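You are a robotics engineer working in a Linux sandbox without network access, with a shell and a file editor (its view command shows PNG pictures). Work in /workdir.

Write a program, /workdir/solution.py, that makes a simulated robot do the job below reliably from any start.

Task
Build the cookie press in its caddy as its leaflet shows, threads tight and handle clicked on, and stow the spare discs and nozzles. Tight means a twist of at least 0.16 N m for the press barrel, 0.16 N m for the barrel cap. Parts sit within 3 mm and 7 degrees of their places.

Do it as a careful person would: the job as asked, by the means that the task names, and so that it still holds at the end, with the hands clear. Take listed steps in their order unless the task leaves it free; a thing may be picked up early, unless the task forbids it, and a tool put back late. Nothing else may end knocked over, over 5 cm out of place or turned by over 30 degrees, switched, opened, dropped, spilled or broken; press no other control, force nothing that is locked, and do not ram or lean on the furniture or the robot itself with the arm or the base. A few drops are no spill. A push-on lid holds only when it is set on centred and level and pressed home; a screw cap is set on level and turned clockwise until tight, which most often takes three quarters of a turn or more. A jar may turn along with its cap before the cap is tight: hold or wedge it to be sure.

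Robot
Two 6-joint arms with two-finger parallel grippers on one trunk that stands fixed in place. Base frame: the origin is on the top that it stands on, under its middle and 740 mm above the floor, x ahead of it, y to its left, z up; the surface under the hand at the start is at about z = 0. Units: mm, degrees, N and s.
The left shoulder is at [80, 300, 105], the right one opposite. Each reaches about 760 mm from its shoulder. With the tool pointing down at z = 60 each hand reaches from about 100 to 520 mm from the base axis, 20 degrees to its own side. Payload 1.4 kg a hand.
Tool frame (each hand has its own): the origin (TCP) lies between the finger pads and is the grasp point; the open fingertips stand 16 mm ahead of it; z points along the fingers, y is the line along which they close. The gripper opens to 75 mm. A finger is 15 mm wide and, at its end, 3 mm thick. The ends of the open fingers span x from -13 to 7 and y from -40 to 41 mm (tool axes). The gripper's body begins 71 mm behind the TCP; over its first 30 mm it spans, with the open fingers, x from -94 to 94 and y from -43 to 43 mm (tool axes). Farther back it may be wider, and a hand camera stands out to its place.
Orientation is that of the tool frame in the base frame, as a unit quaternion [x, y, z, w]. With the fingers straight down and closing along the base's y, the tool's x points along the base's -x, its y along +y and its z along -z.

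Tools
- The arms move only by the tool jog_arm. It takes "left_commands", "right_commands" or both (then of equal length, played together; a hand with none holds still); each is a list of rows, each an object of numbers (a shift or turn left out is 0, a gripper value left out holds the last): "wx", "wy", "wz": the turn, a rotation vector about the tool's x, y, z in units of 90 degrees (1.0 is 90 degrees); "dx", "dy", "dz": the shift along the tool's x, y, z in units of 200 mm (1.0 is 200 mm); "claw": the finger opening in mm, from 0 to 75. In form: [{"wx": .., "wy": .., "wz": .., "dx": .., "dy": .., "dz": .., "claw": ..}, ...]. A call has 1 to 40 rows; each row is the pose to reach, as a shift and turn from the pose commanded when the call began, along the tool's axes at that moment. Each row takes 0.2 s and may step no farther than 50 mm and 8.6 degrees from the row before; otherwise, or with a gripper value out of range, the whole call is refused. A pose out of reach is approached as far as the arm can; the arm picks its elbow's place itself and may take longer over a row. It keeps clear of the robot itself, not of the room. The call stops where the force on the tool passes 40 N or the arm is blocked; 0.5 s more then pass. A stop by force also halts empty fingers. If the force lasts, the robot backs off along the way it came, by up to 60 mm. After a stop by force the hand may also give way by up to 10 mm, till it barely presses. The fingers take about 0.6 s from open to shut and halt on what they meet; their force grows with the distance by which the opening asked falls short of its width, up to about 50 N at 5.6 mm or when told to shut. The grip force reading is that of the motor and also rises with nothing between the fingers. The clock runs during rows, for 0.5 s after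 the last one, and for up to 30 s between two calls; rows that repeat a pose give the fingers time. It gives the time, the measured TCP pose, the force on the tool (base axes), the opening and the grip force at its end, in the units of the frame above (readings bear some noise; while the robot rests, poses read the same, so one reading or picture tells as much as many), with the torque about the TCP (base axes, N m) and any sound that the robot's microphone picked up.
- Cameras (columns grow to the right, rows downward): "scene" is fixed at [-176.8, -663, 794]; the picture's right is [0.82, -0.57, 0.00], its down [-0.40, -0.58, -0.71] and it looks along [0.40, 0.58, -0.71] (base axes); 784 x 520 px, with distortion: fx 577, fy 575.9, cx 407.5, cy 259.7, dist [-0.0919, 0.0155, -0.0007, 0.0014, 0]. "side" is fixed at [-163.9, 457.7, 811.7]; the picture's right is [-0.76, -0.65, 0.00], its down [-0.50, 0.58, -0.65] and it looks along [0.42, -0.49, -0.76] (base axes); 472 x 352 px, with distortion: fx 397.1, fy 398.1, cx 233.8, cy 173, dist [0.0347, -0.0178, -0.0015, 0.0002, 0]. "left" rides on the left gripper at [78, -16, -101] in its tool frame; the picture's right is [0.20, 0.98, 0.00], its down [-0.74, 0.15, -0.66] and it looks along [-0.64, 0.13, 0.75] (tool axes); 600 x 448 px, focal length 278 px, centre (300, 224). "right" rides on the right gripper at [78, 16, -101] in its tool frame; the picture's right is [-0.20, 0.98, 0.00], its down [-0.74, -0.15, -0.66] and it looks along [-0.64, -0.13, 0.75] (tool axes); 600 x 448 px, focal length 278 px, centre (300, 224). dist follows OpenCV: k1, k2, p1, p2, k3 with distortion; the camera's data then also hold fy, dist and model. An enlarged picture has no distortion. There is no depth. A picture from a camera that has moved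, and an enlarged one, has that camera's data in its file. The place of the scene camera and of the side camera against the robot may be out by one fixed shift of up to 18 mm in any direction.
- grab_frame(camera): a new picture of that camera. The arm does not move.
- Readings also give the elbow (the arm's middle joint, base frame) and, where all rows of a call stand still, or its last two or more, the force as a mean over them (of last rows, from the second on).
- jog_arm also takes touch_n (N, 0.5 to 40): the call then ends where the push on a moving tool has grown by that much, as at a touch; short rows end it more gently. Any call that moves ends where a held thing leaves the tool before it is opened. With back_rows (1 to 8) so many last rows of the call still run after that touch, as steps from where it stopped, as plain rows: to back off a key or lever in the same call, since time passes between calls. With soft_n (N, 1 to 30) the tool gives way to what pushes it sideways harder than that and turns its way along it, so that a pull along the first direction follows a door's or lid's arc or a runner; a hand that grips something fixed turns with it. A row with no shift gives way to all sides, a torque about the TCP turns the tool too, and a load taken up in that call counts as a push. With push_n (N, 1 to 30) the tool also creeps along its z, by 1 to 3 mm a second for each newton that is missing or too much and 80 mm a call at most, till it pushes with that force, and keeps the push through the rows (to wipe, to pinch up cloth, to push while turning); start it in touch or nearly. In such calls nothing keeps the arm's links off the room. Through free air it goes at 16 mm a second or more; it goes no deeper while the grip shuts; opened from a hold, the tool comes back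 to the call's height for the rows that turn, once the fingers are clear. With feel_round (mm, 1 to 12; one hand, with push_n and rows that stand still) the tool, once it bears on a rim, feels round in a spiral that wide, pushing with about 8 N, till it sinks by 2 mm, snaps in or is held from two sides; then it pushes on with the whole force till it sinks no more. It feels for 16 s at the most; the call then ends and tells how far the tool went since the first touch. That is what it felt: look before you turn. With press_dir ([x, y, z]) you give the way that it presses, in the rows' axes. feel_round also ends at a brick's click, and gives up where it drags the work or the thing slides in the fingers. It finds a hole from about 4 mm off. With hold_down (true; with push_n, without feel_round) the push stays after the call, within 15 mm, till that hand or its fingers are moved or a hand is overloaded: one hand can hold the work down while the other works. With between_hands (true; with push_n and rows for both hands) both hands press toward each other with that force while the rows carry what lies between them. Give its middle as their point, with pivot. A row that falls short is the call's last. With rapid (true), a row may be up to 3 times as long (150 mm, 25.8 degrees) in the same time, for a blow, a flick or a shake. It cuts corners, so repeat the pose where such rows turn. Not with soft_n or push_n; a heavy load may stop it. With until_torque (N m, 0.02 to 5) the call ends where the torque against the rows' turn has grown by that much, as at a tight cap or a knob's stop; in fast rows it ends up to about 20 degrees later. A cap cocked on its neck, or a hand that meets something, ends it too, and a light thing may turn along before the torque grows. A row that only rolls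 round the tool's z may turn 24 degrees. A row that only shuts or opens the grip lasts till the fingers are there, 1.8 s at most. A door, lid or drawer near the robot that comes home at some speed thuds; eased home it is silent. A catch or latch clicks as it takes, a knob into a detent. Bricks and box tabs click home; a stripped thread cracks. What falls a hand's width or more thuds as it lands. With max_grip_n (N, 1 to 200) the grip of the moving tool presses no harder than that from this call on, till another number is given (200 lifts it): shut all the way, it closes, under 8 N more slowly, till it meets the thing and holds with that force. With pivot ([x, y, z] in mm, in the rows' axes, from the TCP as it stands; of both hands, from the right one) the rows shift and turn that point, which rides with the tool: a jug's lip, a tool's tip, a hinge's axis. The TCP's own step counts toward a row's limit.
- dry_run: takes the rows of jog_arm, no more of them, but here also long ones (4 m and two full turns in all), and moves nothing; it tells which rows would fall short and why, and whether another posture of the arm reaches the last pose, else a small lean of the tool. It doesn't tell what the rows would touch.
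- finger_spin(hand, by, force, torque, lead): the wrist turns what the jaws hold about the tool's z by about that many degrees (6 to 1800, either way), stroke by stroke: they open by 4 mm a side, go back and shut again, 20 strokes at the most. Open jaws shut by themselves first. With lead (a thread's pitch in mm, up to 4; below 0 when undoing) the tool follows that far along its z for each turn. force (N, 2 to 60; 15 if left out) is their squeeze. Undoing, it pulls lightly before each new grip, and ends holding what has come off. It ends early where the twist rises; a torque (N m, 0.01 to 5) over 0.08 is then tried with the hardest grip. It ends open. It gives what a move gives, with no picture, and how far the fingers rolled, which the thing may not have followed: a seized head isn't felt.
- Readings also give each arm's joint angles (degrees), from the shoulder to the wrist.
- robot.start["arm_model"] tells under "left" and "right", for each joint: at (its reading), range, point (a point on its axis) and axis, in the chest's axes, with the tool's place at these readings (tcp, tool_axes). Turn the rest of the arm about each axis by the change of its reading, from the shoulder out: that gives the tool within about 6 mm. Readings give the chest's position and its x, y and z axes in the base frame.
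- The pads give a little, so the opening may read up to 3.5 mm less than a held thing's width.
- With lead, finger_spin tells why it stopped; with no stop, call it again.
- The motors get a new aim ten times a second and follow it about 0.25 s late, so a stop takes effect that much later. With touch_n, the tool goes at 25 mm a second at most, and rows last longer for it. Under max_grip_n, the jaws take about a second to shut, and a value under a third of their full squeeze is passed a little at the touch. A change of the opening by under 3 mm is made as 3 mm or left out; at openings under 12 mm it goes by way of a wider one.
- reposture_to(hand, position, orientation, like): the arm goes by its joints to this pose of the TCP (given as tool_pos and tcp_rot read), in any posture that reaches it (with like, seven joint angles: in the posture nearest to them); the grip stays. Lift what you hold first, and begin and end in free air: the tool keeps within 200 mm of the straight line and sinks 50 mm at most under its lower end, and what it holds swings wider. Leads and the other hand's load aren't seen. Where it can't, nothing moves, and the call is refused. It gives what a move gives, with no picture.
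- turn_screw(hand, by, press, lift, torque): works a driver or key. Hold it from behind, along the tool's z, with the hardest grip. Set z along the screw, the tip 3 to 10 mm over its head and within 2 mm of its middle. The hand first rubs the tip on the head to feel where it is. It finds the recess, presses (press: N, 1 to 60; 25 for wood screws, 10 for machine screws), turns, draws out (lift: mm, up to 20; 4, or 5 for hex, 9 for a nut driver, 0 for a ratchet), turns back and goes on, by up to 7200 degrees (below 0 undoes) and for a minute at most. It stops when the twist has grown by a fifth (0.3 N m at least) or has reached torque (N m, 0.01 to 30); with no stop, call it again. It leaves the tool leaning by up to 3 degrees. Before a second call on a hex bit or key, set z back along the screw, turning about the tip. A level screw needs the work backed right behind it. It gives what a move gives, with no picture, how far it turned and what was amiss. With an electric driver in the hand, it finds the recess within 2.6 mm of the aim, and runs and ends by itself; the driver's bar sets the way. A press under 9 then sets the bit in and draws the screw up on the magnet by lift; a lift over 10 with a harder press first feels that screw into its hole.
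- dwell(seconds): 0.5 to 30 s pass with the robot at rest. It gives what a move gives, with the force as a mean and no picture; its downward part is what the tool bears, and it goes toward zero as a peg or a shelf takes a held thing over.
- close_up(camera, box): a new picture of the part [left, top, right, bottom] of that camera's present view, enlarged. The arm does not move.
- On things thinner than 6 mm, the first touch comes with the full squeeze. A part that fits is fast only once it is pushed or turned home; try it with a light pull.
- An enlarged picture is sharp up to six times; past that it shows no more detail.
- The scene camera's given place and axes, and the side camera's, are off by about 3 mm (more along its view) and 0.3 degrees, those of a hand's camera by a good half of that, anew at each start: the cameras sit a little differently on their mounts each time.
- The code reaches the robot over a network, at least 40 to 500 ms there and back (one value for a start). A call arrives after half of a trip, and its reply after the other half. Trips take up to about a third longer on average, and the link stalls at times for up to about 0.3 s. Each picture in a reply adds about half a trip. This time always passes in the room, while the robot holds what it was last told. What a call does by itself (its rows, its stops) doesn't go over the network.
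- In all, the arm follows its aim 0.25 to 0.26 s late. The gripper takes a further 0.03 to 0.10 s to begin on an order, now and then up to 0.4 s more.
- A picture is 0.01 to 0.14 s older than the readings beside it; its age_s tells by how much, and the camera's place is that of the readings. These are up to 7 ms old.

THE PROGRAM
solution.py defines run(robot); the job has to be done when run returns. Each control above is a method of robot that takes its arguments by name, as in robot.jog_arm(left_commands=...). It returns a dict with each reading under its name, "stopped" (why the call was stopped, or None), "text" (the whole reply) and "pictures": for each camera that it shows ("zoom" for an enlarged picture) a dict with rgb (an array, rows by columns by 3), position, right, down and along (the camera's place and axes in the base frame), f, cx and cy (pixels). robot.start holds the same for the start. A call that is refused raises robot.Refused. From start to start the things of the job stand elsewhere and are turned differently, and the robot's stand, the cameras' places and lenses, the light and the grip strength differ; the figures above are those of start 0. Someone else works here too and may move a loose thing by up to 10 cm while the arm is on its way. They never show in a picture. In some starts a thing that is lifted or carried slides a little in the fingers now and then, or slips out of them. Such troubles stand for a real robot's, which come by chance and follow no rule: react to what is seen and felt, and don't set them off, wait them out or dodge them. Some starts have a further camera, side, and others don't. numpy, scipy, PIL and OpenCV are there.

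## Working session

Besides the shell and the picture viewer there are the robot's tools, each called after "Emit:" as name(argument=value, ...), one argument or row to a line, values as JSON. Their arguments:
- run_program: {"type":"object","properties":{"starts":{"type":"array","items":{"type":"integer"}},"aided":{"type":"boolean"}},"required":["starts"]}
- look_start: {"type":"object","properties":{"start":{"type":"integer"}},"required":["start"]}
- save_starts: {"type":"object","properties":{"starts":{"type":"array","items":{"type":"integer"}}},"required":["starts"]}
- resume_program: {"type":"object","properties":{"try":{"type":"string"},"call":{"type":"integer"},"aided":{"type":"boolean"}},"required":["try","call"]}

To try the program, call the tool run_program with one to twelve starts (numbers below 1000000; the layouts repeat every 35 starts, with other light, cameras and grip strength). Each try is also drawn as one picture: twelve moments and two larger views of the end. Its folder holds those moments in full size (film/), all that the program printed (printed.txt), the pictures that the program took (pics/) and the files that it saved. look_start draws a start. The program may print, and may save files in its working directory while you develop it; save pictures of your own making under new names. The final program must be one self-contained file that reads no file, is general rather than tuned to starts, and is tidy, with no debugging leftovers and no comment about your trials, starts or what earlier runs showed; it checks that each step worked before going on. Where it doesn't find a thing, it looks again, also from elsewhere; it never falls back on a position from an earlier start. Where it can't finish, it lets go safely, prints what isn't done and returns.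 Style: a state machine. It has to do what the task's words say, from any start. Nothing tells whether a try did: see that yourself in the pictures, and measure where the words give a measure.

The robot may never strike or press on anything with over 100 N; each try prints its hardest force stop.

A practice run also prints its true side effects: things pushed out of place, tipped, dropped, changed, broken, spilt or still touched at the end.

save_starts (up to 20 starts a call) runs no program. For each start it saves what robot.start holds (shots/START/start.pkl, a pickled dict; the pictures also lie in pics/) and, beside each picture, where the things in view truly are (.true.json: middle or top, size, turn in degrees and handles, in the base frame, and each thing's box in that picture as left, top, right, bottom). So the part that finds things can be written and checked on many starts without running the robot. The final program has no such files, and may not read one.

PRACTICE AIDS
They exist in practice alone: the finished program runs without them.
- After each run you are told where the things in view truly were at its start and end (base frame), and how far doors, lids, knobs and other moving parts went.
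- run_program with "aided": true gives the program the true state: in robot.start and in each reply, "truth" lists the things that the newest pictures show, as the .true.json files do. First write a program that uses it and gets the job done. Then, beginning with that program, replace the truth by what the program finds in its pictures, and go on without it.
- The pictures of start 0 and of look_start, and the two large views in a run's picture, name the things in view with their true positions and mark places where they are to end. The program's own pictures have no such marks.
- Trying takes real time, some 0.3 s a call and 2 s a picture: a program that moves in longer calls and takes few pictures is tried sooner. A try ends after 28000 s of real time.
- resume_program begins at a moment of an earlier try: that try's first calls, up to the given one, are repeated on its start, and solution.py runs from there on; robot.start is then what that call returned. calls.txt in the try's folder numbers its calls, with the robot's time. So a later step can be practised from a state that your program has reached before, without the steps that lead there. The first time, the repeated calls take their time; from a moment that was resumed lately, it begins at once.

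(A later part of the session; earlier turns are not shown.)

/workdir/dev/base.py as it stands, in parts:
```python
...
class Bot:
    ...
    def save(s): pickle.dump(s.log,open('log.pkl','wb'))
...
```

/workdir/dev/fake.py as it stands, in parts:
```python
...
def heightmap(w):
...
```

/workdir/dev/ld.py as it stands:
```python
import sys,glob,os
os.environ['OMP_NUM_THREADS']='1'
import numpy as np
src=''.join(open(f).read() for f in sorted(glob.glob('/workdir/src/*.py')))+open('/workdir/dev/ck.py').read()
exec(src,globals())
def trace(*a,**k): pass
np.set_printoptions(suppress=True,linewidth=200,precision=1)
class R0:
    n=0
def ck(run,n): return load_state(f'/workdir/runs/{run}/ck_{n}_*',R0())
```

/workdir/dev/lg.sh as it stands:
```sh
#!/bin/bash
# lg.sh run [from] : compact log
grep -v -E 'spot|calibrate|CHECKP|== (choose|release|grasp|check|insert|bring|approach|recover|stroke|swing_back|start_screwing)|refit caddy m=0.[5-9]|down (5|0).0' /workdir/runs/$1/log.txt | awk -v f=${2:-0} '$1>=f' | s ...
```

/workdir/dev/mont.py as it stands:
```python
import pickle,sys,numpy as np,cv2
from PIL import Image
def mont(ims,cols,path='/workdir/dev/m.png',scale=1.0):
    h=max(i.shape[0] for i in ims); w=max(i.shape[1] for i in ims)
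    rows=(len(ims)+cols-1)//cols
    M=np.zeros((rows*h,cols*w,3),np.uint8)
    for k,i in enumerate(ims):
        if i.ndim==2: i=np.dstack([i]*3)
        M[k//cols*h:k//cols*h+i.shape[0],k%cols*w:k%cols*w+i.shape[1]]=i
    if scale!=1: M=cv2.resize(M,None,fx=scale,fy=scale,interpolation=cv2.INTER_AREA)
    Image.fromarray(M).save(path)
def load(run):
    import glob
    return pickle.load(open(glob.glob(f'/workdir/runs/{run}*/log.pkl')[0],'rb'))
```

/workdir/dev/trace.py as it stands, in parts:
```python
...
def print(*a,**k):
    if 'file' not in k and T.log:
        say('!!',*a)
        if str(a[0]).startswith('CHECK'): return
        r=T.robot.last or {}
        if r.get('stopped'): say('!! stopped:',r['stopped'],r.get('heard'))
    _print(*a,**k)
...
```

Emit:
run_program(
  starts=[6,16,25,28,1,21,32,45],
  aided=true,
)

```text
start 6: the program crashed; ended at 691 s after 319 calls; force stops 0; side effects: press nozzle2 is still touched; picture: runs/024_start6/film.png
truly, at the start (base frame, mm): cookie press caddy middle [337.0, -72.0, 14.0], turned 17.0 degrees; six-sided foot ring middle [267.0, -498.0, 14.0], turned -97.0 degrees; red pattern disc middle [338.0, 190.0, 18.0], turned -88.0 degrees; green pattern disc middle [434.0, 162.0, 26.0], turned -88.0 degrees; blue pattern disc middle [387.0, 220.0, 26.0], turned -88.0 degrees; yellow pattern disc middle [389.0, 160.0, 26.0], turned -88.0 degrees; purple pattern disc middle [432.0, 222.0, 26.0], turned -88.0 degrees; plunger middle [431.0, -233.0, 80.0], turned -56.0 degrees; icing nozzle middle [411.0, 52.0, 20.0], turned -19.0 degrees; icing nozzle middle [291.0, 95.0, 20.0], turned -46.0 degrees; icing nozzle middle [615.0, 175.0, 20.0], turned -92.0 degrees; icing nozzle middle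 [114.0, -1.0, 20.0], turned 167.0 degrees; press barrel middle [179.0, -232.0, 25.0], turned 121.0 degrees; barrel cap middle [529.0, -371.0, 9.0], turned 146.0 degrees; plunger handle middle [192.0, -415.0, 14.0], turned 119.0 degrees; disc drainer middle [383.0, 192.0, 10.0], turned -88.0 degrees
truly, at the end (base frame, mm): cookie press caddy middle [337.0, -72.0, 14.0], turned 17.0 degrees; six-sided foot ring middle [267.0, -498.0, 14.0], turned -97.0 degrees; red pattern disc middle [338.0, 190.0, 18.0], turned -88.0 degrees; green pattern disc middle [218.0, -85.0, 34.0], turned 18.0 degrees; blue pattern disc middle [267.0, -69.0, 34.0], turned 17.0 degrees; yellow pattern disc middle [229.0, -127.0, 34.0], turned -162.0 degrees; purple pattern disc middle [280.0, -111.0, 34.0], turned 17.0 degrees; plunger middle [431.0, -233.0, 80.0], turned -56.0 degrees; icing nozzle middle [392.0, -29.0, 34.0], turned -29.0 degrees; icing nozzle middle [406.0, -72.0, 34.0], turned -11.0 degrees; icing nozzle middle [193.0, 90.0, 67.0], turned -97.0 degrees; icing nozzle middle [439.0, -15.0, 34.0], turned 125.0 degrees; press barrel middle [179.0, -232.0, 25.0], turned 121.0 degrees; barrel cap middle [529.0, -371.0, 9.0], turned 146.0 degrees; plunger handle middle [192.0, -415.0, 14.0], turned 119.0 degrees; disc drainer middle [383.0, 192.0, 10.0], turned -88.0 degrees
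Setback: the fingers did not get round the yellow part
Setback: there is no way to take the nozzle part to its place
Setback: there is no way to take the nozzle part to its place
Setback: there is no way to take the nozzle part to its place
Setback: there is no way to take the nozzle part to its place
Setback: there is no way to take the nozzle part to its place
Setback: there is no way to take the nozzle part to its place
Setback: there is no way to take the nozzle part to its place
Setback: the caddy is not where it was
Traceback (most recent call last):
ValueError: not enough values to unpack (expected 2, got 0)

During handling of the above exception, another exception occurred:

Traceback (most recent call last):
  File "solution.py", line 2114, in run
    try: job.run(state); job.report()
         ~~~~~~~^^^^^^^
  File "solution.py", line 1604, in run
    state = state()
  File "solution.py", line 1810, in bring
    self.site, self.place = self.caddy.pose, invert(self.caddy.pose) @ plan.target.place
                                             ~~~~~~^^^^^^^^^^^^^^^^^
  File "solution.py", line 45, in invert
    return np.linalg.inv(pose)
           ~~~~~~~~~~~~~^^^^^^
numpy.linalg.LinAlgError: 0-dimensional array given. Array must be at least two-dimensional

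start 16: the program crashed; ended at 1239 s after 567 calls; force stops 0; side effects: press plunger is still touched; picture: runs/024_start16/film.png
truly, at the start (base frame, mm): cookie press caddy middle [339.0, -49.0, 14.0], turned -101.0 degrees; six-sided foot ring middle [442.0, -411.0, 14.0], turned -174.0 degrees; red pattern disc middle [331.0, 201.0, 18.0], turned -88.0 degrees; green pattern disc middle [427.0, 173.0, 26.0], turned -88.0 degrees; blue pattern disc middle [379.0, 232.0, 26.0], turned -88.0 degrees; yellow pattern disc middle [382.0, 172.0, 26.0], turned -88.0 degrees; purple pattern disc middle [424.0, 233.0, 26.0], turned -88.0 degrees; plunger middle [203.0, -428.0, 80.0], turned -41.0 degrees; icing nozzle middle [257.0, 247.0, 20.0], turned 88.0 degrees; icing nozzle middle [185.0, 229.0, 20.0], turned 9.0 degrees; icing nozzle middle [268.0, 348.0, 20.0], turned 158.0 degrees; icing nozzle middle [595.0, 183.0, 20.0], turned 86.0 degrees; press barrel middle [214.0, -54.0, 25.0], turned 71.0 degrees; barrel cap middle [116.0, -25.0, 9.0], turned -67.0 degrees; plunger handle middle [347.0, -347.0, 14.0], turned 121.0 degrees; disc drainer middle [375.0, 203.0, 10.0], turned -88.0 degrees
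truly, at the end (base frame, mm): cookie press caddy middle [339.0, -49.0, 14.0], turned -101.0 degrees; six-sided foot ring middle [339.0, -49.0, 28.0], turned -102.0 degrees; red pattern disc middle [339.0, -48.0, 41.0], turned 150.0 degrees; green pattern disc middle [385.0, 61.0, 34.0], turned 80.0 degrees; blue pattern disc middle [375.0, 11.0, 34.0], turned -101.0 degrees; yellow pattern disc middle [340.0, 69.0, 34.0], turned -100.0 degrees; purple pattern disc middle [330.0, 16.0, 34.0], turned -100.0 degrees; plunger middle [341.0, -53.0, 254.0], turned 66.0 degrees; icing nozzle middle [350.0, -118.0, 34.0], turned 30.0 degrees; icing nozzle middle [305.0, -110.0, 34.0], turned 72.0 degrees; icing nozzle middle [296.0, -157.0, 34.0], turned 94.0 degrees; icing nozzle middle [342.0, -165.0, 34.0], turned 41.0 degrees; press barrel middle [339.0, -49.0, 95.0], turned 21.0 degrees; barrel cap middle [116.0, -25.0, 9.0], turned -67.0 degrees; plunger handle middle [347.0, -347.0, 14.0], turned 121.0 degrees; square post middle [370.0, 520.0, 93.0], turned -90.0 degrees
Setback: there is no way to take the green part to its place
Setback: there is no way to take the green part to its place
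Setback: there is no way to take the green part to its place
Setback: there is no way to take the blue part to its place
Setback: the ring part is not where it was
Setback: the red part is not in its place
Setback: the red part was not gripped
Setback: the left arm was stopped
Traceback (most recent call last):
  File "solution.py", line 2114, in run
    try: job.run(state); job.report()
         ~~~~~~~^^^^^^^
  File "solution.py", line 1604, in run
    state = state()
  File "solution.py", line 1832, in witness
    self.see_grip(views, (4, 4, 3, 1.5, 2.5, 1.5))
    ~~~~~~~~~~~~~^^^^^^^^^^^^^^^^^^^^^^^^^^^^^^^^^
  File "solution.py", line 1791, in see_grip
    trace('in hand', thing, views[-1], thing.shape, fit, scene=scene)
    ~~~~~^^^^^^^^^^^^^^^^^^^^^^^^^^^^^^^^^^^^^^^^^^^^^^^^^^^^^^^^^^^^
  File "solution.py", line 2094, in trace
    say(f'   [{T.n}]',kind,thing.name,f'm={fit.match:.2f}',extra,versus(thing,fit.pose) if thing.name not in('caddy','drainer') else ''); dump(kind,thing,v,fit,k); shot(kind+' '+thing.name,v,sh,fit.pose,scene)
                                                                                                                                          ~~~~^^^^^^^^^^^^^^^^^^^^
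  File "solution.py", line 2076, in dump
    job=T.job; pic=dict(T.robot.last['pictures']['zoom']); pic['rgb']=cv2.imencode('.png',pic['rgb'])[1]
                        ~~~~~~~~~~~~~~~~~~~~~~~~^^^^^^^^
KeyError: 'zoom'

start 25: the program did not end by itself; ended at 223 s after 83 calls; force stops 0; side effects: none; picture: runs/024_start25/film.png
truly, at the start (base frame, mm): cookie press caddy middle [228.0, 85.0, 14.0], turned 13.0 degrees; six-sided foot ring middle [177.0, -229.0, 14.0], turned 171.0 degrees; red pattern disc middle [323.0, 308.0, 18.0], turned -84.0 degrees; green pattern disc middle [420.0, 286.0, 26.0], turned -84.0 degrees; blue pattern disc middle [370.0, 341.0, 26.0], turned -84.0 degrees; yellow pattern disc middle [376.0, 282.0, 26.0], turned -84.0 degrees; purple pattern disc middle [415.0, 346.0, 26.0], turned -84.0 degrees; plunger middle [364.0, -407.0, 80.0], turned -26.0 degrees; icing nozzle middle [558.0, 261.0, 20.0], turned -167.0 degrees; icing nozzle middle [226.0, 481.0, 20.0], turned -87.0 degrees; icing nozzle middle [194.0, 275.0, 20.0], turned 117.0 degrees; icing nozzle middle [225.0, 228.0, 20.0], turned -77.0 degrees; press barrel middle [459.0, -281.0, 25.0], turned 139.0 degrees; barrel cap middle [295.0, -138.0, 9.0], turned -131.0 degrees; plunger handle middle [282.0, -330.0, 14.0], turned 98.0 degrees; disc drainer middle [368.0, 313.0, 10.0], turned -84.0 degrees
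truly, at the end (base frame, mm): cookie press caddy middle [228.0, 85.0, 14.0], turned 13.0 degrees; six-sided foot ring middle [177.0, -229.0, 14.0], turned 171.0 degrees; red pattern disc middle [323.0, 308.0, 18.0], turned -84.0 degrees; green pattern disc middle [420.0, 286.0, 26.0], turned -84.0 degrees; blue pattern disc middle [370.0, 341.0, 26.0], turned -84.0 degrees; yellow pattern disc middle [376.0, 282.0, 26.0], turned -84.0 degrees; purple pattern disc middle [415.0, 346.0, 26.0], turned -84.0 degrees; plunger middle [364.0, -407.0, 80.0], turned -26.0 degrees; icing nozzle middle [226.0, 481.0, 20.0], turned -87.0 degrees; icing nozzle middle [194.0, 275.0, 20.0], turned 117.0 degrees; icing nozzle middle [225.0, 228.0, 20.0], turned -77.0 degrees; press barrel middle [459.0, -281.0, 25.0], turned 139.0 degrees; barrel cap middle [295.0, -138.0, 9.0], turned -131.0 degrees; plunger handle middle [282.0, -330.0, 14.0], turned 98.0 degrees

start 28: the program ran to its end; ended at 1085 s after 468 calls; force stops 0; side effects: none; picture: runs/024_start28/film.png
truly, at the start (base frame, mm): cookie press caddy middle [309.0, -103.0, 14.0], turned -94.0 degrees; six-sided foot ring middle [444.0, -101.0, 14.0], turned 84.0 degrees; red pattern disc middle [329.0, 141.0, 18.0], turned -94.0 degrees; green pattern disc middle [422.0, 104.0, 26.0], turned -94.0 degrees; blue pattern disc middle [380.0, 167.0, 26.0], turned -94.0 degrees; yellow pattern disc middle [377.0, 107.0, 26.0], turned -94.0 degrees; purple pattern disc middle [425.0, 164.0, 26.0], turned -94.0 degrees; plunger middle [136.0, -353.0, 80.0], turned -140.0 degrees; icing nozzle middle [400.0, 272.0, 20.0], turned 156.0 degrees; icing nozzle middle [191.0, 139.0,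 20.0], turned 112.0 degrees; icing nozzle middle [181.0, -56.0, 20.0], turned 15.0 degrees; icing nozzle middle [257.0, 169.0, 20.0], turned -34.0 degrees; press barrel middle [350.0, -359.0, 25.0], turned 131.0 degrees; barrel cap middle [239.0, -337.0, 9.0], turned -108.0 degrees; plunger handle middle [476.0, -381.0, 14.0], turned 0.0 degrees; drilled rail middle [350.0, 390.0, 12.0], turned 0.0 degrees
truly, at the end (base frame, mm): cookie press caddy middle [309.0, -103.0, 14.0], turned -94.0 degrees; six-sided foot ring middle [309.0, -103.0, 28.0], turned 25.0 degrees; red pattern disc middle [309.0, -103.0, 41.0], turned -115.0 degrees; green pattern disc middle [341.0, 11.0, 34.0], turned -94.0 degrees; blue pattern disc middle [337.0, -41.0, 34.0], turned -94.0 degrees; yellow pattern disc middle [297.0, 14.0, 34.0], turned -94.0 degrees; purple pattern disc middle [293.0, -38.0, 34.0], turned -94.0 degrees; plunger middle [136.0, -353.0, 80.0], turned -140.0 degrees; icing nozzle middle [278.0, -216.0, 34.0], turned 64.0 degrees; icing nozzle middle [282.0, -167.0, 34.0], turned -64.0 degrees; icing nozzle middle [328.0, -170.0, 34.0], turned -26.0 degrees; icing nozzle middle [325.0, -218.0, 34.0], turned -88.0 degrees; press barrel middle [309.0, -103.0, 95.0], turned 155.0 degrees; barrel cap middle [239.0, -337.0, 9.0], turned -108.0 degrees; plunger handle middle [476.0, -381.0, 14.0], turned 0.0 degrees; square post middle [370.0, 470.0, 93.0], turned -90.0 degrees
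Setback: the barrel part is not where it was
Setback: there is no way to take the plunger part to its place
Setback: there is no way to take the plunger part to its place
Setback: there is no way to take the plunger part to its place
Setback: there is no way to take the plunger part to its place
Setback: there is no way to take the plunger part to its place
Setback: there is no way to take the plunger part to its place
Setback: there is no way to take the plunger part to its place
Setback: there is no way to take the plunger part to its place
Not done: plunger, cap, handle

start 1: the program did not end by itself; ended at 204 s after 64 calls; force stops 0; side effects: none; picture: runs/024_start1/film.png
truly, at the start (base frame, mm): cookie press caddy middle [283.0, -197.0, 14.0], turned -89.0 degrees; six-sided foot ring middle [348.0, -412.0, 14.0], turned -57.0 degrees; red pattern disc middle [325.0, 65.0, 18.0], turned -100.0 degrees; green pattern disc middle [413.0, 18.0, 26.0], turned -100.0 degrees; blue pattern disc middle [379.0, 85.0, 26.0], turned -100.0 degrees; yellow pattern disc middle [369.0, 25.0, 26.0], turned -100.0 degrees; purple pattern disc middle [424.0, 77.0, 26.0], turned -100.0 degrees; plunger middle [332.0, -618.0, 80.0], turned -138.0 degrees; icing nozzle middle [111.0, -139.0, 20.0], turned 158.0 degrees; icing nozzle middle [385.0, 193.0, 20.0], turned 92.0 degrees; icing nozzle middle [220.0, 58.0, 20.0], turned 77.0 degrees; icing nozzle middle [183.0, -290.0, 20.0], turned 129.0 degrees; press barrel middle [417.0, -209.0, 25.0], turned 6.0 degrees; barrel cap middle [143.0, -381.0, 9.0], turned -32.0 degrees; plunger handle middle [207.0, -591.0, 14.0], turned -153.0 degrees; square post middle [370.0, 370.0, 93.0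], turned -90.0 degrees
truly, at the end (base frame, mm): cookie press caddy middle [283.0, -197.0, 14.0], turned -89.0 degrees; six-sided foot ring middle [348.0, -412.0, 14.0], turned -57.0 degrees; red pattern disc middle [325.0, 65.0, 18.0], turned -100.0 degrees; green pattern disc middle [413.0, 18.0, 26.0], turned -100.0 degrees; blue pattern disc middle [379.0, 85.0, 26.0], turned -100.0 degrees; yellow pattern disc middle [369.0, 25.0, 26.0], turned -100.0 degrees; purple pattern disc middle [424.0, 77.0, 26.0], turned -100.0 degrees; plunger middle [332.0, -618.0, 80.0], turned -138.0 degrees; icing nozzle middle [111.0, -139.0, 20.0], turned 158.0 degrees; icing nozzle middle [385.0, 193.0, 20.0], turned 92.0 degrees; icing nozzle middle [220.0, 58.0, 20.0], turned 77.0 degrees; icing nozzle middle [183.0, -290.0, 20.0], turned 129.0 degrees; press barrel middle [417.0, -209.0, 25.0], turned 6.0 degrees; barrel cap middle [143.0, -381.0, 9.0], turned -32.0 degrees; plunger handle middle [207.0, -591.0, 14.0], turned -153.0 degrees; square post middle [370.0, 370.0, 93.0], turned -90.0 degrees

start 21: the program crashed; ended at 568 s after 244 calls; force stops 0; side effects: press nozzle2 is still touched; picture: runs/024_start21/film.png
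truly, at the start (base frame, mm): cookie press caddy middle [343.0, 63.0, 14.0], turned 1.0 degrees; six-sided foot ring middle [376.0, 227.0, 14.0], turned 42.0 degrees; red pattern disc middle [334.0, 416.0, 18.0], turned -93.0 degrees; green pattern disc middle [427.0, 379.0, 26.0], turned -93.0 degrees; blue pattern disc middle [386.0, 441.0, 26.0], turned -93.0 degrees; yellow pattern disc middle [382.0, 381.0, 26.0], turned -93.0 degrees; purple pattern disc middle [431.0, 439.0, 26.0], turned -93.0 degrees; plunger middle [235.0, -62.0, 80.0], turned -11.0 degrees; icing nozzle middle [259.0, 415.0, 20.0], turned 65.0 degrees; icing nozzle middle [259.0, 244.0, 20.0], turned 99.0 degrees; icing nozzle middle [468.0, 260.0, 20.0], turned -16.0 degrees; icing nozzle middle [390.0, 153.0, 20.0], turned -38.0 degrees; press barrel middle [134.0, -119.0, 25.0], turned 125.0 degrees; barrel cap middle [430.0, -222.0, 9.0], turned 164.0 degrees; plunger handle middle [394.0, -53.0, 14.0], turned -148.0 degrees; disc drainer middle [379.0, 413.0, 10.0], turned -93.0 degrees
truly, at the end (base frame, mm): cookie press caddy middle [343.0, 63.0, 14.0], turned 1.0 degrees; six-sided foot ring middle [376.0, 227.0, 14.0], turned 42.0 degrees; red pattern disc middle [333.0, 416.0, 18.0], turned -93.0 degrees; green pattern disc middle [223.0, 85.0, 34.0], turned -179.0 degrees; blue pattern disc middle [277.0, 86.0, 34.0], turned -179.0 degrees; yellow pattern disc middle [223.0, 41.0, 34.0], turned -179.0 degrees; purple pattern disc middle [277.0, 41.0, 34.0], turned -179.0 degrees; plunger middle [235.0, -62.0, 80.0], turned -11.0 degrees; icing nozzle middle [259.0, 415.0, 20.0], turned 65.0 degrees; icing nozzle middle [259.0, 244.0, 20.0], turned 99.0 degrees;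 icing nozzle middle [410.0, 41.0, 90.0], turned 142.0 degrees; icing nozzle middle [408.0, 87.0, 34.0], turned -5.0 degrees; press barrel middle [134.0, -119.0, 25.0], turned 125.0 degrees; barrel cap middle [430.0, -222.0, 9.0], turned 164.0 degrees; plunger handle middle [394.0, -53.0, 14.0], turned -148.0 degrees; cookie press leaflet middle [612.0, 107.0, 133.0], turned -90.0 degrees
Setback: the nozzle part did not go in
Traceback (most recent call last):
  File "solution.py", line 2114, in run
    try: job.run(state); job.report()
         ~~~~~~~^^^^^^^
  File "solution.py", line 1604, in run
    state = state()
  File "solution.py", line 1832, in witness
    self.see_grip(views, (4, 4, 3, 1.5, 2.5, 1.5))
    ~~~~~~~~~~~~~^^^^^^^^^^^^^^^^^^^^^^^^^^^^^^^^^
  File "solution.py", line 1791, in see_grip
    trace('in hand', thing, views[-1], thing.shape, fit, scene=scene)
    ~~~~~^^^^^^^^^^^^^^^^^^^^^^^^^^^^^^^^^^^^^^^^^^^^^^^^^^^^^^^^^^^^
  File "solution.py", line 2094, in trace
    say(f'   [{T.n}]',kind,thing.name,f'm={fit.match:.2f}',extra,versus(thing,fit.pose) if thing.name not in('caddy','drainer') else ''); dump(kind,thing,v,fit,k); shot(kind+' '+thing.name,v,sh,fit.pose,scene)
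                                                                                                                                          ~~~~^^^^^^^^^^^^^^^^^^^^
  File "solution.py", line 2076, in dump
    job=T.job; pic=dict(T.robot.last['pictures']['zoom']); pic['rgb']=cv2.imencode('.png',pic['rgb'])[1]
                        ~~~~~~~~~~~~~~~~~~~~~~~~^^^^^^^^
KeyError: 'zoom'

start 32: the program did not end by itself; ended at 142 s after 53 calls; force stops 0; side effects: none; picture: runs/024_start32/film.png
truly, at the start (base frame, mm): cookie press caddy middle [278.0, -164.0, 14.0], turned -95.0 degrees; six-sided foot ring middle [327.0, 80.0, 14.0], turned -35.0 degrees; red pattern disc middle [343.0, 206.0, 18.0], turned -90.0 degrees; green pattern disc middle [438.0, 175.0, 26.0], turned -89.0 degrees; blue pattern disc middle [393.0, 234.0, 26.0], turned -89.0 degrees; yellow pattern disc middle [393.0, 174.0, 26.0], turned -89.0 degrees; purple pattern disc middle [438.0, 235.0, 26.0], turned -89.0 degrees; plunger middle [514.0, -374.0, 80.0], turned -160.0 degrees; icing nozzle middle [136.0, 154.0, 20.0], turned 7.0 degrees; icing nozzle middle [232.0, 338.0, 20.0], turned -9.0 degrees; icing nozzle middle [543.0, 263.0, 20.0], turned -12.0 degrees; icing nozzle middle [313.0, 393.0, 20.0], turned -141.0 degrees; press barrel middle [506.0, -275.0, 25.0], turned -169.0 degrees; barrel cap middle [182.0, -431.0, 9.0], turned -177.0 degrees; plunger handle middle [91.0, -41.0, 14.0], turned -111.0 degrees; disc drainer middle [388.0, 206.0, 10.0], turned -90.0 degrees
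truly, at the end (base frame, mm): cookie press caddy middle [278.0, -164.0, 14.0], turned -95.0 degrees; six-sided foot ring middle [327.0, 80.0, 14.0], turned -35.0 degrees; red pattern disc middle [343.0, 206.0, 18.0], turned -90.0 degrees; green pattern disc middle [438.0, 175.0, 26.0], turned -89.0 degrees; blue pattern disc middle [393.0, 234.0, 26.0], turned -89.0 degrees; yellow pattern disc middle [393.0, 174.0, 26.0], turned -89.0 degrees; purple pattern disc middle [438.0, 235.0, 26.0], turned -89.0 degrees; plunger middle [514.0, -374.0, 80.0], turned -160.0 degrees; icing nozzle middle [136.0, 154.0, 20.0], turned 7.0 degrees; icing nozzle middle [232.0, 338.0, 20.0], turned -9.0 degrees; icing nozzle middle [543.0, 263.0, 20.0], turned -12.0 degrees; icing nozzle middle [313.0, 393.0, 20.0], turned -141.0 degrees; press barrel middle [506.0, -275.0, 25.0], turned -169.0 degrees; barrel cap middle [182.0, -431.0, 9.0], turned -177.0 degrees; plunger handle middle [91.0, -41.0, 14.0], turned -111.0 degrees; cookie press leaflet middle [590.0, 0.0, 133.0], turned -89.0 degrees

start 45: the program crashed; ended at 570 s after 231 calls; force stops 0; side effects: press nozzle0 is still touched; picture: runs/024_start45/film.png
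truly, at the start (base frame, mm): cookie press caddy middle [154.0, -16.0, 14.0], turned -91.0 degrees; six-sided foot ring middle [375.0, -161.0, 14.0], turned -122.0 degrees; red pattern disc middle [281.0, 214.0, 18.0], turned -96.0 degrees; green pattern disc middle [372.0, 172.0, 26.0], turned -96.0 degrees; blue pattern disc middle [334.0, 237.0, 26.0], turned -96.0 degrees; yellow pattern disc middle [327.0, 177.0, 26.0], turned -96.0 degrees; purple pattern disc middle [378.0, 232.0, 26.0], turned -96.0 degrees; plunger middle [148.0, -213.0, 80.0], turned 78.0 degrees; icing nozzle middle [11.0, 73.0, 20.0], turned 89.0 degrees; icing nozzle middle [254.0, 343.0, 20.0], turned -15.0 degrees; icing nozzle middle [185.0, 318.0, 20.0], turned 50.0 degrees; press barrel middle [198.0, -347.0, 25.0], turned -42.0 degrees; barrel cap middle [318.0, -46.0, 9.0], turned -65.0 degrees; plunger handle middle [323.0, -244.0, 14.0], turned 166.0 degrees; disc drainer middle [326.0, 209.0, 10.0], turned -96.0 degrees; drilled rail middle [300.0, 490.0, 12.0], turned 0.0 degrees
truly, at the end (base frame, mm): cookie press caddy middle [154.0, -16.0, 14.0], turned -91.0 degrees; six-sided foot ring middle [375.0, -161.0, 14.0], turned -122.0 degrees; red pattern disc middle [281.0, 214.0, 18.0], turned -96.0 degrees; green pattern disc middle [179.0, 101.0, 34.0], turned -91.0 degrees; blue pattern disc middle [178.0, 46.0, 34.0], turned -91.0 degrees; yellow pattern disc middle [136.0, 101.0, 34.0], turned -91.0 degrees; purple pattern disc middle [135.0, 50.0, 34.0], turned 89.0 degrees; plunger middle [148.0, -213.0, 80.0], turned 78.0 degrees; icing nozzle middle [175.0, -82.0, 85.0], turned 124.0 degrees; icing nozzle middle [254.0, 343.0, 20.0], turned -15.0 degrees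; icing nozzle middle [401.0, -21.0, 20.0], turned 30.0 degrees; icing nozzle middle [185.0, 318.0, 20.0], turned 50.0 degrees; press barrel middle [198.0, -347.0, 25.0], turned -42.0 degrees; barrel cap middle [318.0, -46.0, 9.0], turned -65.0 degrees; plunger handle middle [323.0, -244.0, 14.0], turned 166.0 degrees; disc drainer middle [326.0, 209.0, 10.0], turned -96.0 degrees
Setback: the nozzle part did not go in
Traceback (most recent call last):
  File "solution.py", line 2114, in run
    try: job.run(state); job.report()
         ~~~~~~~^^^^^^^
  File "solution.py", line 1604, in run
    state = state()
  File "solution.py", line 1832, in witness
    self.see_grip(views, (4, 4, 3, 1.5, 2.5, 1.5))
    ~~~~~~~~~~~~~^^^^^^^^^^^^^^^^^^^^^^^^^^^^^^^^^
  File "solution.py", line 1791, in see_grip
    trace('in hand', thing, views[-1], thing.shape, fit, scene=scene)
    ~~~~~^^^^^^^^^^^^^^^^^^^^^^^^^^^^^^^^^^^^^^^^^^^^^^^^^^^^^^^^^^^^
  File "solution.py", line 2094, in trace
    say(f'   [{T.n}]',kind,thing.name,f'm={fit.match:.2f}',extra,versus(thing,fit.pose) if thing.name not in('caddy','drainer') else ''); dump(kind,thing,v,fit,k); shot(kind+' '+thing.name,v,sh,fit.pose,scene)
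                                                                                                                                          ~~~~^^^^^^^^^^^^^^^^^^^^
  File "solution.py", line 2076, in dump
    job=T.job; pic=dict(T.robot.last['pictures']['zoom']); pic['rgb']=cv2.imencode('.png',pic['rgb'])[1]
                        ~~~~~~~~~~~~~~~~~~~~~~~~^^^^^^^^
KeyError: 'zoom'
```

```bash
cd /workdir; free -m; cat /sys/fs/cgroup/memory.max /sys/fs/cgroup/memory.peak /sys/fs/cgroup/memory.events 2>/dev/null; for s in 25 1 32; do tail -2 runs/024_start$s/log.txt | cut -c1-150; tail -2 runs/024_start$s/printed.txt; done; for s in 6 16 25 28 1 21 32 45; do head -1 runs/024_start$s/log.txt; grep -o 'real=.*' runs/024_start$s/log.txt | tail -1; done | tr '\n' ' '; du -sh runs
```

```text
               total        used        free      shared  buff/cache   available
Mem:            3984         365        3243          13         601        3619
Swap:              0           0           0
74    [35] spot barrel m=0.76 score 0.69 at [ 510.8 -311.9   24.9] err [ 1.4 -4.4 -2.8] tilt 93 incaddy [ 142.7 -408.6   25. ]
83    [36] spot plunger m=0.80 score 0.20 at [ 373.3 -398.3    0.7] err [2.  0.3 0.7] tilt 0 incaddy [  21.8 -510.    80. ]
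60    [26] spot handle m=0.61 score 0.49 at [ 201.5 -590.5   -3.4] err [-2.2 -1.4 -3.9] tilt 0 incaddy [392.6 -82.9  14. ]
63    [27] spot ring m=0.66 score 0.73 at [ 342.2 -413.1   -1.6] err [-2.3 -3.2 -1.6] tilt 0 incaddy [216.1  61.2  14. ]
47    [20] spot nozzle m=0.38 score 0.30 at [332.5  60.7   0.1] err [196.8 -91.3   0.1] tilt 0 incaddy [-304.4 -169.2   20. ]
51    [21] spot cap m=0.85 score 0.76 at [ 163.1 -437.4   -2.1] err [ 1.3 -3.2 -2.1] tilt 0 incaddy [274.4 -72.4   9. ]
0 clock 22:31:02 real=1169 0 clock 22:31:41 real=1964 0 clock 22:31:43 real=160 0 clock 22:31:40 real=1774 0 clock 22:30:59 real=159 0 clock 22:31:00 real=972 0 clock 22:30:59 real=135 0 clock 22:31:41 real=903 2.4G	runs
```

```bash
cd /workdir; ctx(){ dev/lg.sh $1 0 130 | grep -B${2:-3} -A${3:-0} '!! S' | grep -v 'no way' | uniq; }; echo 6; ctx 024_start6 3 | grep -v '== seek' | head -24; echo 21; grep -B9 'did not go in' runs/024_start21/log.txt | sed 's/  */ /g' | cut -c1-130; echo 45;  grep -B9 'did not go in' runs/024_start45/log.txt | sed 's/  */ /g'| cut -c1-130; echo 28; ctx 024_start28 2 | head -4
```

```text
6
129 plan yellow right lean 90 final 18 from [396.6 150.7 26. ]
132 [41] refit drainer m=0.63 moved [0. 2.8 0.6 0.1 0.1 0.4] 
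132 [42] approach yellow m=0.67 moved [0.2 -0.2 0.3] err [2.6 5. 0.3] tilt 90 incaddy [117.6 206.7 26. ]
142 !! Setback: the fingers did not get round the yellow part
--
266 [73] in hand nozzle m=0.77 moved [0.4 0.1 -0.1 -0.3 1. -0. ] err [0.8 -1.1 0.3] tilt 0 incaddy [111. 27.8 89. ]
275 down -5.0 [0.2 0.5 0.8 -0.2 0.1 0.3] [0.8 1. 1.6] 
279 [76] check nozzle m=0.68 off [0.3 -0.3 0.9 0.4 0.5 0. ] err [0.3 -0.9 0.4] tilt 0 incaddy [114.2 24.7 34. ]
--
312 == replan nozzle t=None real=1154
314 [81] in hand nozzle m=0.84 moved [0.1 -0.2 -0.1 0.2 0.3 0. ] err [1.5 -1.8 -4. ] tilt 2 incaddy [112.4 -18.7 81. ]
317 [82] refit caddy m=0.23 moved [1.9 9. -0.8 -0.1 0.5 -1.3] 
317 !! Setback: the caddy is not where it was
21
215 [62] approach nozzle m=0.78 moved [1.1 0.4 1.4] err [-0.8 1.9 1.4] tilt 0 incaddy [128.4 194.8 20. ]
215 == grasp nozzle t=None real=894
225 grasp 20.7 [-1. -0.3 -1.5 -0.1 0.2 0.1]
226 == bring nozzle t=523.9 real=917
228 [63] refit caddy m=0.71 moved [-0.2 -0.7 0.8 -0.1 -0.2 -0.1] 
228 [64] in hand nozzle m=0.63 moved [-0.4 -0.4 1. -0.3 -0.2 -0. ] err [-0.4 0.6 1.2] tilt 0 incaddy [ 63.6 -21.1 91. ]
228 == insert nozzle t=None real=926
231 [65] refit caddy m=0.65 moved [-0.4 -0.4 1. -0.1 -0.1 -0.1] 
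236 down 5.0 [-0.2 -0.3 10.6 0.1 -0. -0.1] [0.9 0.7 3.9] 
237 !! Setback: the nozzle part did not go in
45
202 [64] approach nozzle m=0.77 moved [ 0.9 -0. 0. ] err [ 0.7 -0.8 0. ] tilt 0 incaddy [ -86.5 -144.5 20. ]
202 == grasp nozzle t=None real=838
211 grasp 20.6 [-1.6 -2. 0.6 -0.5 0.3 0.2]
212 == bring nozzle t=526.3 real=857
214 [65] refit caddy m=0.77 moved [1.9 0.7 0.5 0. 0. 0.3] 
214 [66] in hand nozzle m=0.85 moved [ 0.9 -1.2 0.1 1.1 0.8 0. ] err [ 0.4 -1. 0.6] tilt 1 incaddy [66.7 19.2 81. ]
214 == insert nozzle t=None real=866
218 [67] refit caddy m=0.73 moved [ 0.4 0.3 0.6 0.1 -0.2 0.1] 
223 down 5.0 [-0.1 -1.2 11.7 -0.5 -0.1 -0.2] [-1.7 2.3 4.9] 
224 !! Setback: the nozzle part did not go in
28
325 plan barrel right lean 20 final 23 from [410. -316. 0.]
327 [110] approach barrel m=0.25 moved [13.4 5.7 1.4] err [-8.4 46. 0.9] tilt 0 incaddy [246.6 128.5 63. ]
327 !! Setback: the barrel part is not where it was
--
```

```bash
cd /workdir; grep -v -E 'spot|CHECKP|== ' runs/024_start16/log.txt | sed 's/  */ /g; s/\[ /[/g' | cut -c1-135 | awk '/ring part is not/{f=1} f||/approach ring/' | head -64
```

```text
334 [83] approach ring m=0.22 moved [-10.2 -22.7 0.2] err [0.4 5.4 0.2] tilt 0 incaddy [363.7 162.4 14. ]
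334 !! Setback: the ring part is not where it was
352 plan ring right lean 0 final 14 from [417.7 -442.1 0. ]
354 [87] approach ring m=0.65 moved [1. 2.8 0.8] err [-2.7 -1. 0.8] tilt 0 incaddy [363.7 162.4 14. ]
364 grasp 50.9 [-0.5 0.2 0.3 0.1 -0. 0.1]
367 [88] refit caddy m=0.61 moved [-0.8 1.9 0.2 0. -0.1 0. ] 
367 [89] in hand ring m=0.32 moved [-0.1 0.8 0.7 8.1 1.9 0.3] err [0.7 -1.8 1.5] tilt 0 incaddy [1.6 2.3 59. ]
367 [90] slid ring m=0.34 moved [-0.2 1. 0.8 9. 2.3 0.4] err [0.6 -1.8 1.6] tilt 0 incaddy [1.6 2.3 59. ]
370 [91] refit caddy m=0.67 moved [-0.2 -0.2 0.6 -0.1 -0.1 0. ] 
375 down 0.0 [-0.3 0.4 5. 0.2 -0.2 -0. ] [0. 0.2 -0.2] 
376 down -5.0 [-0.1 0.4 0.6 0.1 -0.1 0.1] [-0.5 -0.4 0.2] 
380 [92] refit caddy m=0.58 moved [0.2 -0.7 0.9 0.1 -0. -0.1] 
380 [93] check ring m=0.33 off [1. 1. -0.7 -2.3 -5.3 -0.3] err [-0.3 0.5 0.1] tilt 0 incaddy [-1. -0.2 28. ]
382 [94] refit caddy m=0.54 moved [0.8 -0.6 1.4 -0.1 -0.1 -0.2] 
382 [95] check ring m=0.51 off [0.8 -0.3 0.4 -0.7 0.1 -0.3] err [0.7 -1.1 1.9] tilt 0 incaddy [-1. -0.2 28. ]
382 plan red left lean 0 final 45 from [328.6 200.3 18. ]
385 [96] refit drainer m=0.66 moved [0.9 -0.8 0. -0.1 -0.8 0.1] 
385 [97] approach red m=0.66 moved [-0.5 0.1 -0.2] err [3.1 -0.9 -0.2] tilt 0 incaddy [-243.9 -55.6 18. ]
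394 grasp 38.3 [0.5 0.2 -0.8 0.3 -0. -0.1]
397 [98] refit caddy m=0.57 moved [3.8 1.5 1.4 0.2 0. 0.3] 
397 [99] in hand red m=0.68 moved [0.5 0.1 1.3 0.1 -0.1 0. ] err [-1.1 -1.5 0.4] tilt 0 incaddy [0.4 -2. 68. ]
400 [100] refit caddy m=0.55 moved [1.6 0.8 2.1 0.2 -0. 0.1] 
405 down -1 [0.4 0.1 4.7 -0.4 -0.4 -0.1] [0.2 -1.9 2.6] 
409 [101] refit caddy m=0.52 moved [-0.7 0.3 1.4 0.4 0.1 -0. ] 
409 [102] check red m=0.64 off [-3.3 -0.1 2.1 -1.3 3.1 0. ] err [-0.2 -0.4 1.6] tilt 5 incaddy [0.6 -2.9 43. ]
411 [103] refit caddy m=0.65 moved [-0.4 0.5 0.4 0.2 -0.3 -0.1] 
411 [104] check red m=0.60 off [-3.5 -0.2 0.6 -4.2 0.8 -0. ] err [-0.7 -0.3 -1. ] tilt 5 incaddy [0.6 -2.9 43. ]
413 [105] refit caddy m=0.56 moved [-3.4 -2. 1.1 -0. 0.2 -0.4] 
413 [106] check red m=0.70 off [-2.4 -1.1 0.2 0.7 4.4 -0. ] err [0.7 -1.1 -0.6] tilt 5 incaddy [0.6 -2.9 43. ]
413 !! Setback: the red part is not in its place
414 plan red right lean 10 final 46 from [330.5 -49.8 41.2]
417 [107] refit caddy m=0.56 moved [-1.6 0. 1.2 0.1 0.1 0.6] 
417 [108] approach red m=0.68 moved [-0.1 1.1 1.3] err [0.5 0. -0.4] tilt 5 incaddy [0.6 -2.9 43. ]
427 grasp 45.7 [-0.4 -1.7 -3.3 -0.3 0.1 -0.3]
428 !! Setback: the red part was not gripped
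429 plan red right lean 10 final 46 from [328.9 -49.7 41.2]
431 [109] refit caddy m=0.55 moved [1. -0.9 1.3 0.2 -0. -0.2] 
431 [110] approach red m=0.67 moved [-0.4 1. 1.3] err [1.2 -0.1 -0.5] tilt 6 incaddy [0.8 -3.9 43. ]
436 grasp 38.0 [2.4 -2.3 -0.8 -0.7 -0.2 -0. ]
439 [111] refit caddy m=0.51 moved [-0.8 0.6 0.9 0.1 -0.1 0.2] 
439 [112] in hand red m=0.43 moved [-0.4 -0.9 0.3 1.8 -2.4 -0. ] err [0.9 -0.3 -1.5] tilt 8 incaddy [1.4 -1.8 64. ]
439 [113] slid red m=0.46 moved [0.5 -0.6 -0.7 3.5 -4.6 -0. ] err [1.8 0.1 -2.5] tilt 8 incaddy [1.4 -1.8 64. ]
441 [114] refit caddy m=0.52 moved [0.1 -0. 0.6 0. -0. 0.1] 
444 down -1 [0.7 0.3 3. 0.1 -0.2 -0.1] [1. 1. 4.5] 
448 [115] refit caddy m=0.54 moved [0.3 -0.2 0.4 0.1 -0.1 -0. ] 
448 [116] check red m=0.65 off [-0.2 0.2 -0.3 0.2 -0.7 -0. ] err [-0.2 0.2 0.1] tilt 0 incaddy [0. 0. 41.]
448 plan barrel left lean -45 stop [200. 27.1 0. ] 126 from [188.3 -115.5 27.5]
451 [117] approach barrel m=0.77 moved [0.8 4.6 -0.8] err [3. 2.3 -0.9] tilt 93 incaddy [28.8 -121.7 25. ]
462 grasp 42.1 [-0.4 0.4 -2.4 -0.2 -0.3 -0.3]
463 !! Setback: the left arm was stopped
463 !! stopped: stopped in row 5 (left hand): the held thing left the tool; the commanded pose is now the measured one None
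469 plan barrel left lean -45 stop [235. 27.1 0. ] 126 from [181.8 -106.7 27.5]
472 [119] approach barrel m=0.77 moved [2.9 1.4 -0.6] err [3.6 1.9 -0.7] tilt 93 incaddy [23.8 -127.8 25. ]
481 grasp 41.0 [-0.6 0.2 -1.4 -0.1 -0. -0.1]
484 [120] in hand barrel m=0.71 moved [-0.4 0. 0.6 0.1 0.2 0. ] err [2.9 0.3 2. ] tilt 0 incaddy [-58.7 -112.3 131. ]
490 plan barrel right lean 20 final 25 from [235. 27.1 0. ]
493 [121] approach barrel m=0.73 moved [-1.3 1.1 -2.4] err [1.1 2.9 -2.9] tilt 0 incaddy [-54.7 -111.5 63. ]
502 grasp 41.0 [0.4 0.1 1. 0.2 -0.2 -0. ]
505 [122] refit caddy m=0.58 moved [1.7 -1.2 -0.1 -0.1 -1.1 -0.3] 
505 [123] in hand barrel m=0.73 moved [-0.7 -0.8 1.1 -1.1 1.4 -0. ] err [1.4 1.7 -0.5] tilt 0 incaddy [2.7 -3.5 170. ]
508 [124] refit caddy m=0.48 moved [-2.2 1.5 1.9 0.1 0.1 0.2] 
513 down 0.5 [-0.8 0.1 4. -0.2 -0.2 -0.1] [0.3 -0.6 2. ] 
515 stroke [-0. -89. 1.] z 2.9 Tz 0.07 
521 stroke [100. -89. 90.] z 5.3 Tz 0.07 
```

```bash
cd /workdir/dev; ls ../runs/024_start16/ | grep ck_ | sort -t_ -k2 -n | head -6 | tr '\n' ' '; ls ../runs/024_start6/ | grep 'ck_.*nozzle' | sort -t_ -k2 -n | tr '\n' ' '; ls ../runs/024_start28/ | grep 'ck_.*plunger' | sort -t_ -k2 -n | tr '\n' ' '; grep -n 'no way' ../runs/024_start6/log.txt | cut -d' ' -f1 | tr '\n' ' ';  grep -n 'no way' ../runs/024_start16/log.txt | cut -d' ' -f1 | tr '\n' ' '
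```

```text
ck_40_take_stock_green.pkl ck_73_choose_green.pkl ck_79_choose_green.pkl ck_82_choose_green.pkl ck_88_choose_green.pkl ck_113_choose_green.pkl ck_223_choose_nozzle.pkl ck_253_choose_nozzle.pkl ck_279_choose_nozzle.pkl ck_282_choose_nozzle.pkl ck_285_choose_nozzle.pkl ck_287_choose_nozzle.pkl ck_289_choose_nozzle.pkl ck_291_choose_nozzle.pkl ck_294_choose_nozzle.pkl ck_296_choose_nozzle.pkl ck_318_choose_nozzle.pkl ck_408_choose_plunger.pkl ck_416_choose_plunger.pkl ck_424_choose_plunger.pkl ck_432_choose_plunger.pkl ck_440_choose_plunger.pkl ck_449_choose_plunger.pkl ck_458_choose_plunger.pkl ck_466_choose_plunger.pkl 177:282 181:285 185:287 189:289 193:291 197:294 201:296 33:78 37:81 41:88 65:118 
```

```bash
cd /workdir/dev; cat > n1.py <<'EOF'
from ld import *
from PIL import Image
exec(open('fake.py').read().split('\n',1)[1])
ims=[heightmap(ck(r,n).world) for r,n in(('024_start16',73),('024_start16',88),('024_start6',279),('024_start6',296),('024_start28',408),('024_start28',466))]
Image.fromarray(np.vstack([np.hstack(ims[i:i+2]) for i in(0,2,4)])).save('m.png')
EOF
python n1.py
```

```text
(no output)
```

View /workdir/dev/m.png

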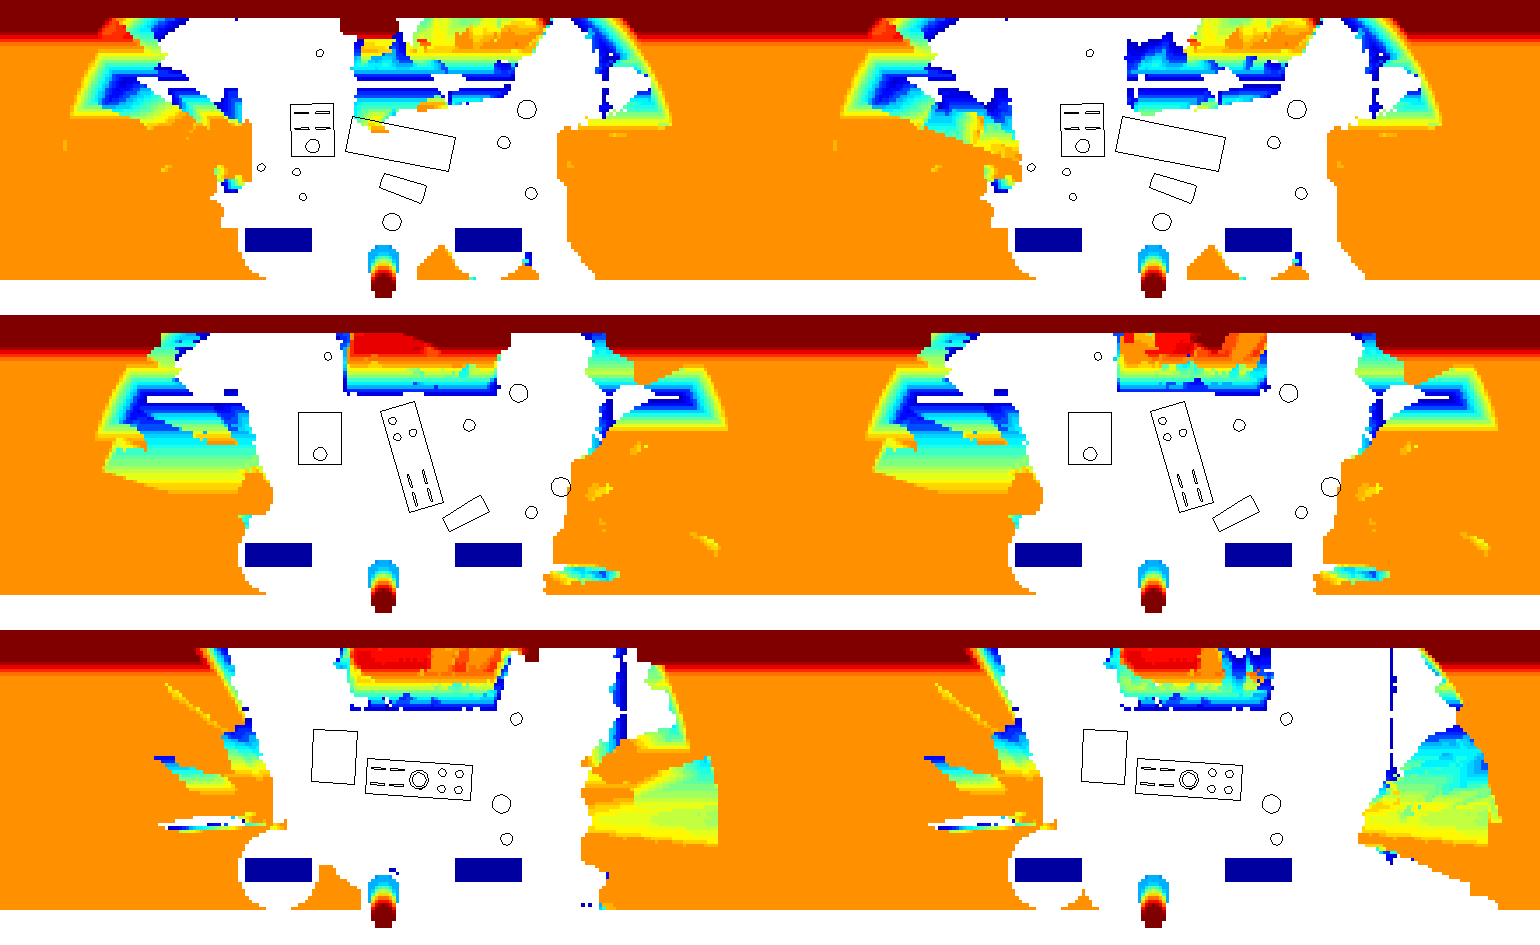

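View /workdir/runs/024_start6/film/10_531s.png

```text
The path /workdir/runs/024_start6/film/10_531s.png does not exist. Please provide a valid path.
```

```bash
cd /workdir/dev; ls ../runs/024_start16/pics | head -60 | tr '\n' ' '; python - <<'EOF'
import glob,numpy as np
from PIL import Image
from mont import mont
fs=[f for f in sorted(glob.glob('/workdir/runs/024_start16/pics/*.png')) if 'zoom' not in f and 'scene' not in f and 'side' not in f]
print(len(fs))
EOF
```

```text
000_left.json 000_left.png 000_right.json 000_right.png 000_scene.json 000_scene.png 000_side.json 000_side.png 008_left.json 008_left.png 011_left.json 011_left.png 012_zoom.json 012_zoom.png 016_right.json 016_right.png 019_right.json 019_right.png 022_right.json 022_right.png 025_right.json 025_right.png 026_zoom.json 026_zoom.png 029_zoom.json 029_zoom.png 031_zoom.json 031_zoom.png 034_zoom.json 034_zoom.png 037_zoom.json 037_zoom.png 040_zoom.json 040_zoom.png 044_zoom.json 044_zoom.png 046_zoom.json 046_zoom.png 049_zoom.json 049_zoom.png 052_zoom.json 052_zoom.png 055_zoom.json 055_zoom.png 057_left.json 057_left.png 058_zoom.json 058_zoom.png 060_zoom.json 060_zoom.png 061_zoom.json 061_zoom.png 062_zoom.json 062_zoom.png 063_zoom.json 063_zoom.png 065_zoom.json 065_zoom.png 068_left.json 068_left.png 30
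```

```bash
cd /workdir/dev; python - <<'EOF'
import glob,numpy as np
from PIL import Image
from mont import mont
fs=[f for f in sorted(glob.glob('/workdir/runs/024_start16/pics/*.png')) if 'zoom' not in f and 'scene' not in f and 'side' not in f]
print([f[-13:] for f in fs[2:14]])
mont([np.array(Image.open(f).convert('RGB')) for f in fs[2:14]],4,scale=0.62)
EOF
```

```text
['/008_left.png', '/011_left.png', '016_right.png', '019_right.png', '022_right.png', '025_right.png', '/057_left.png', '/068_left.png', '076_right.png', '/084_left.png', '088_right.png', '090_right.png']
```

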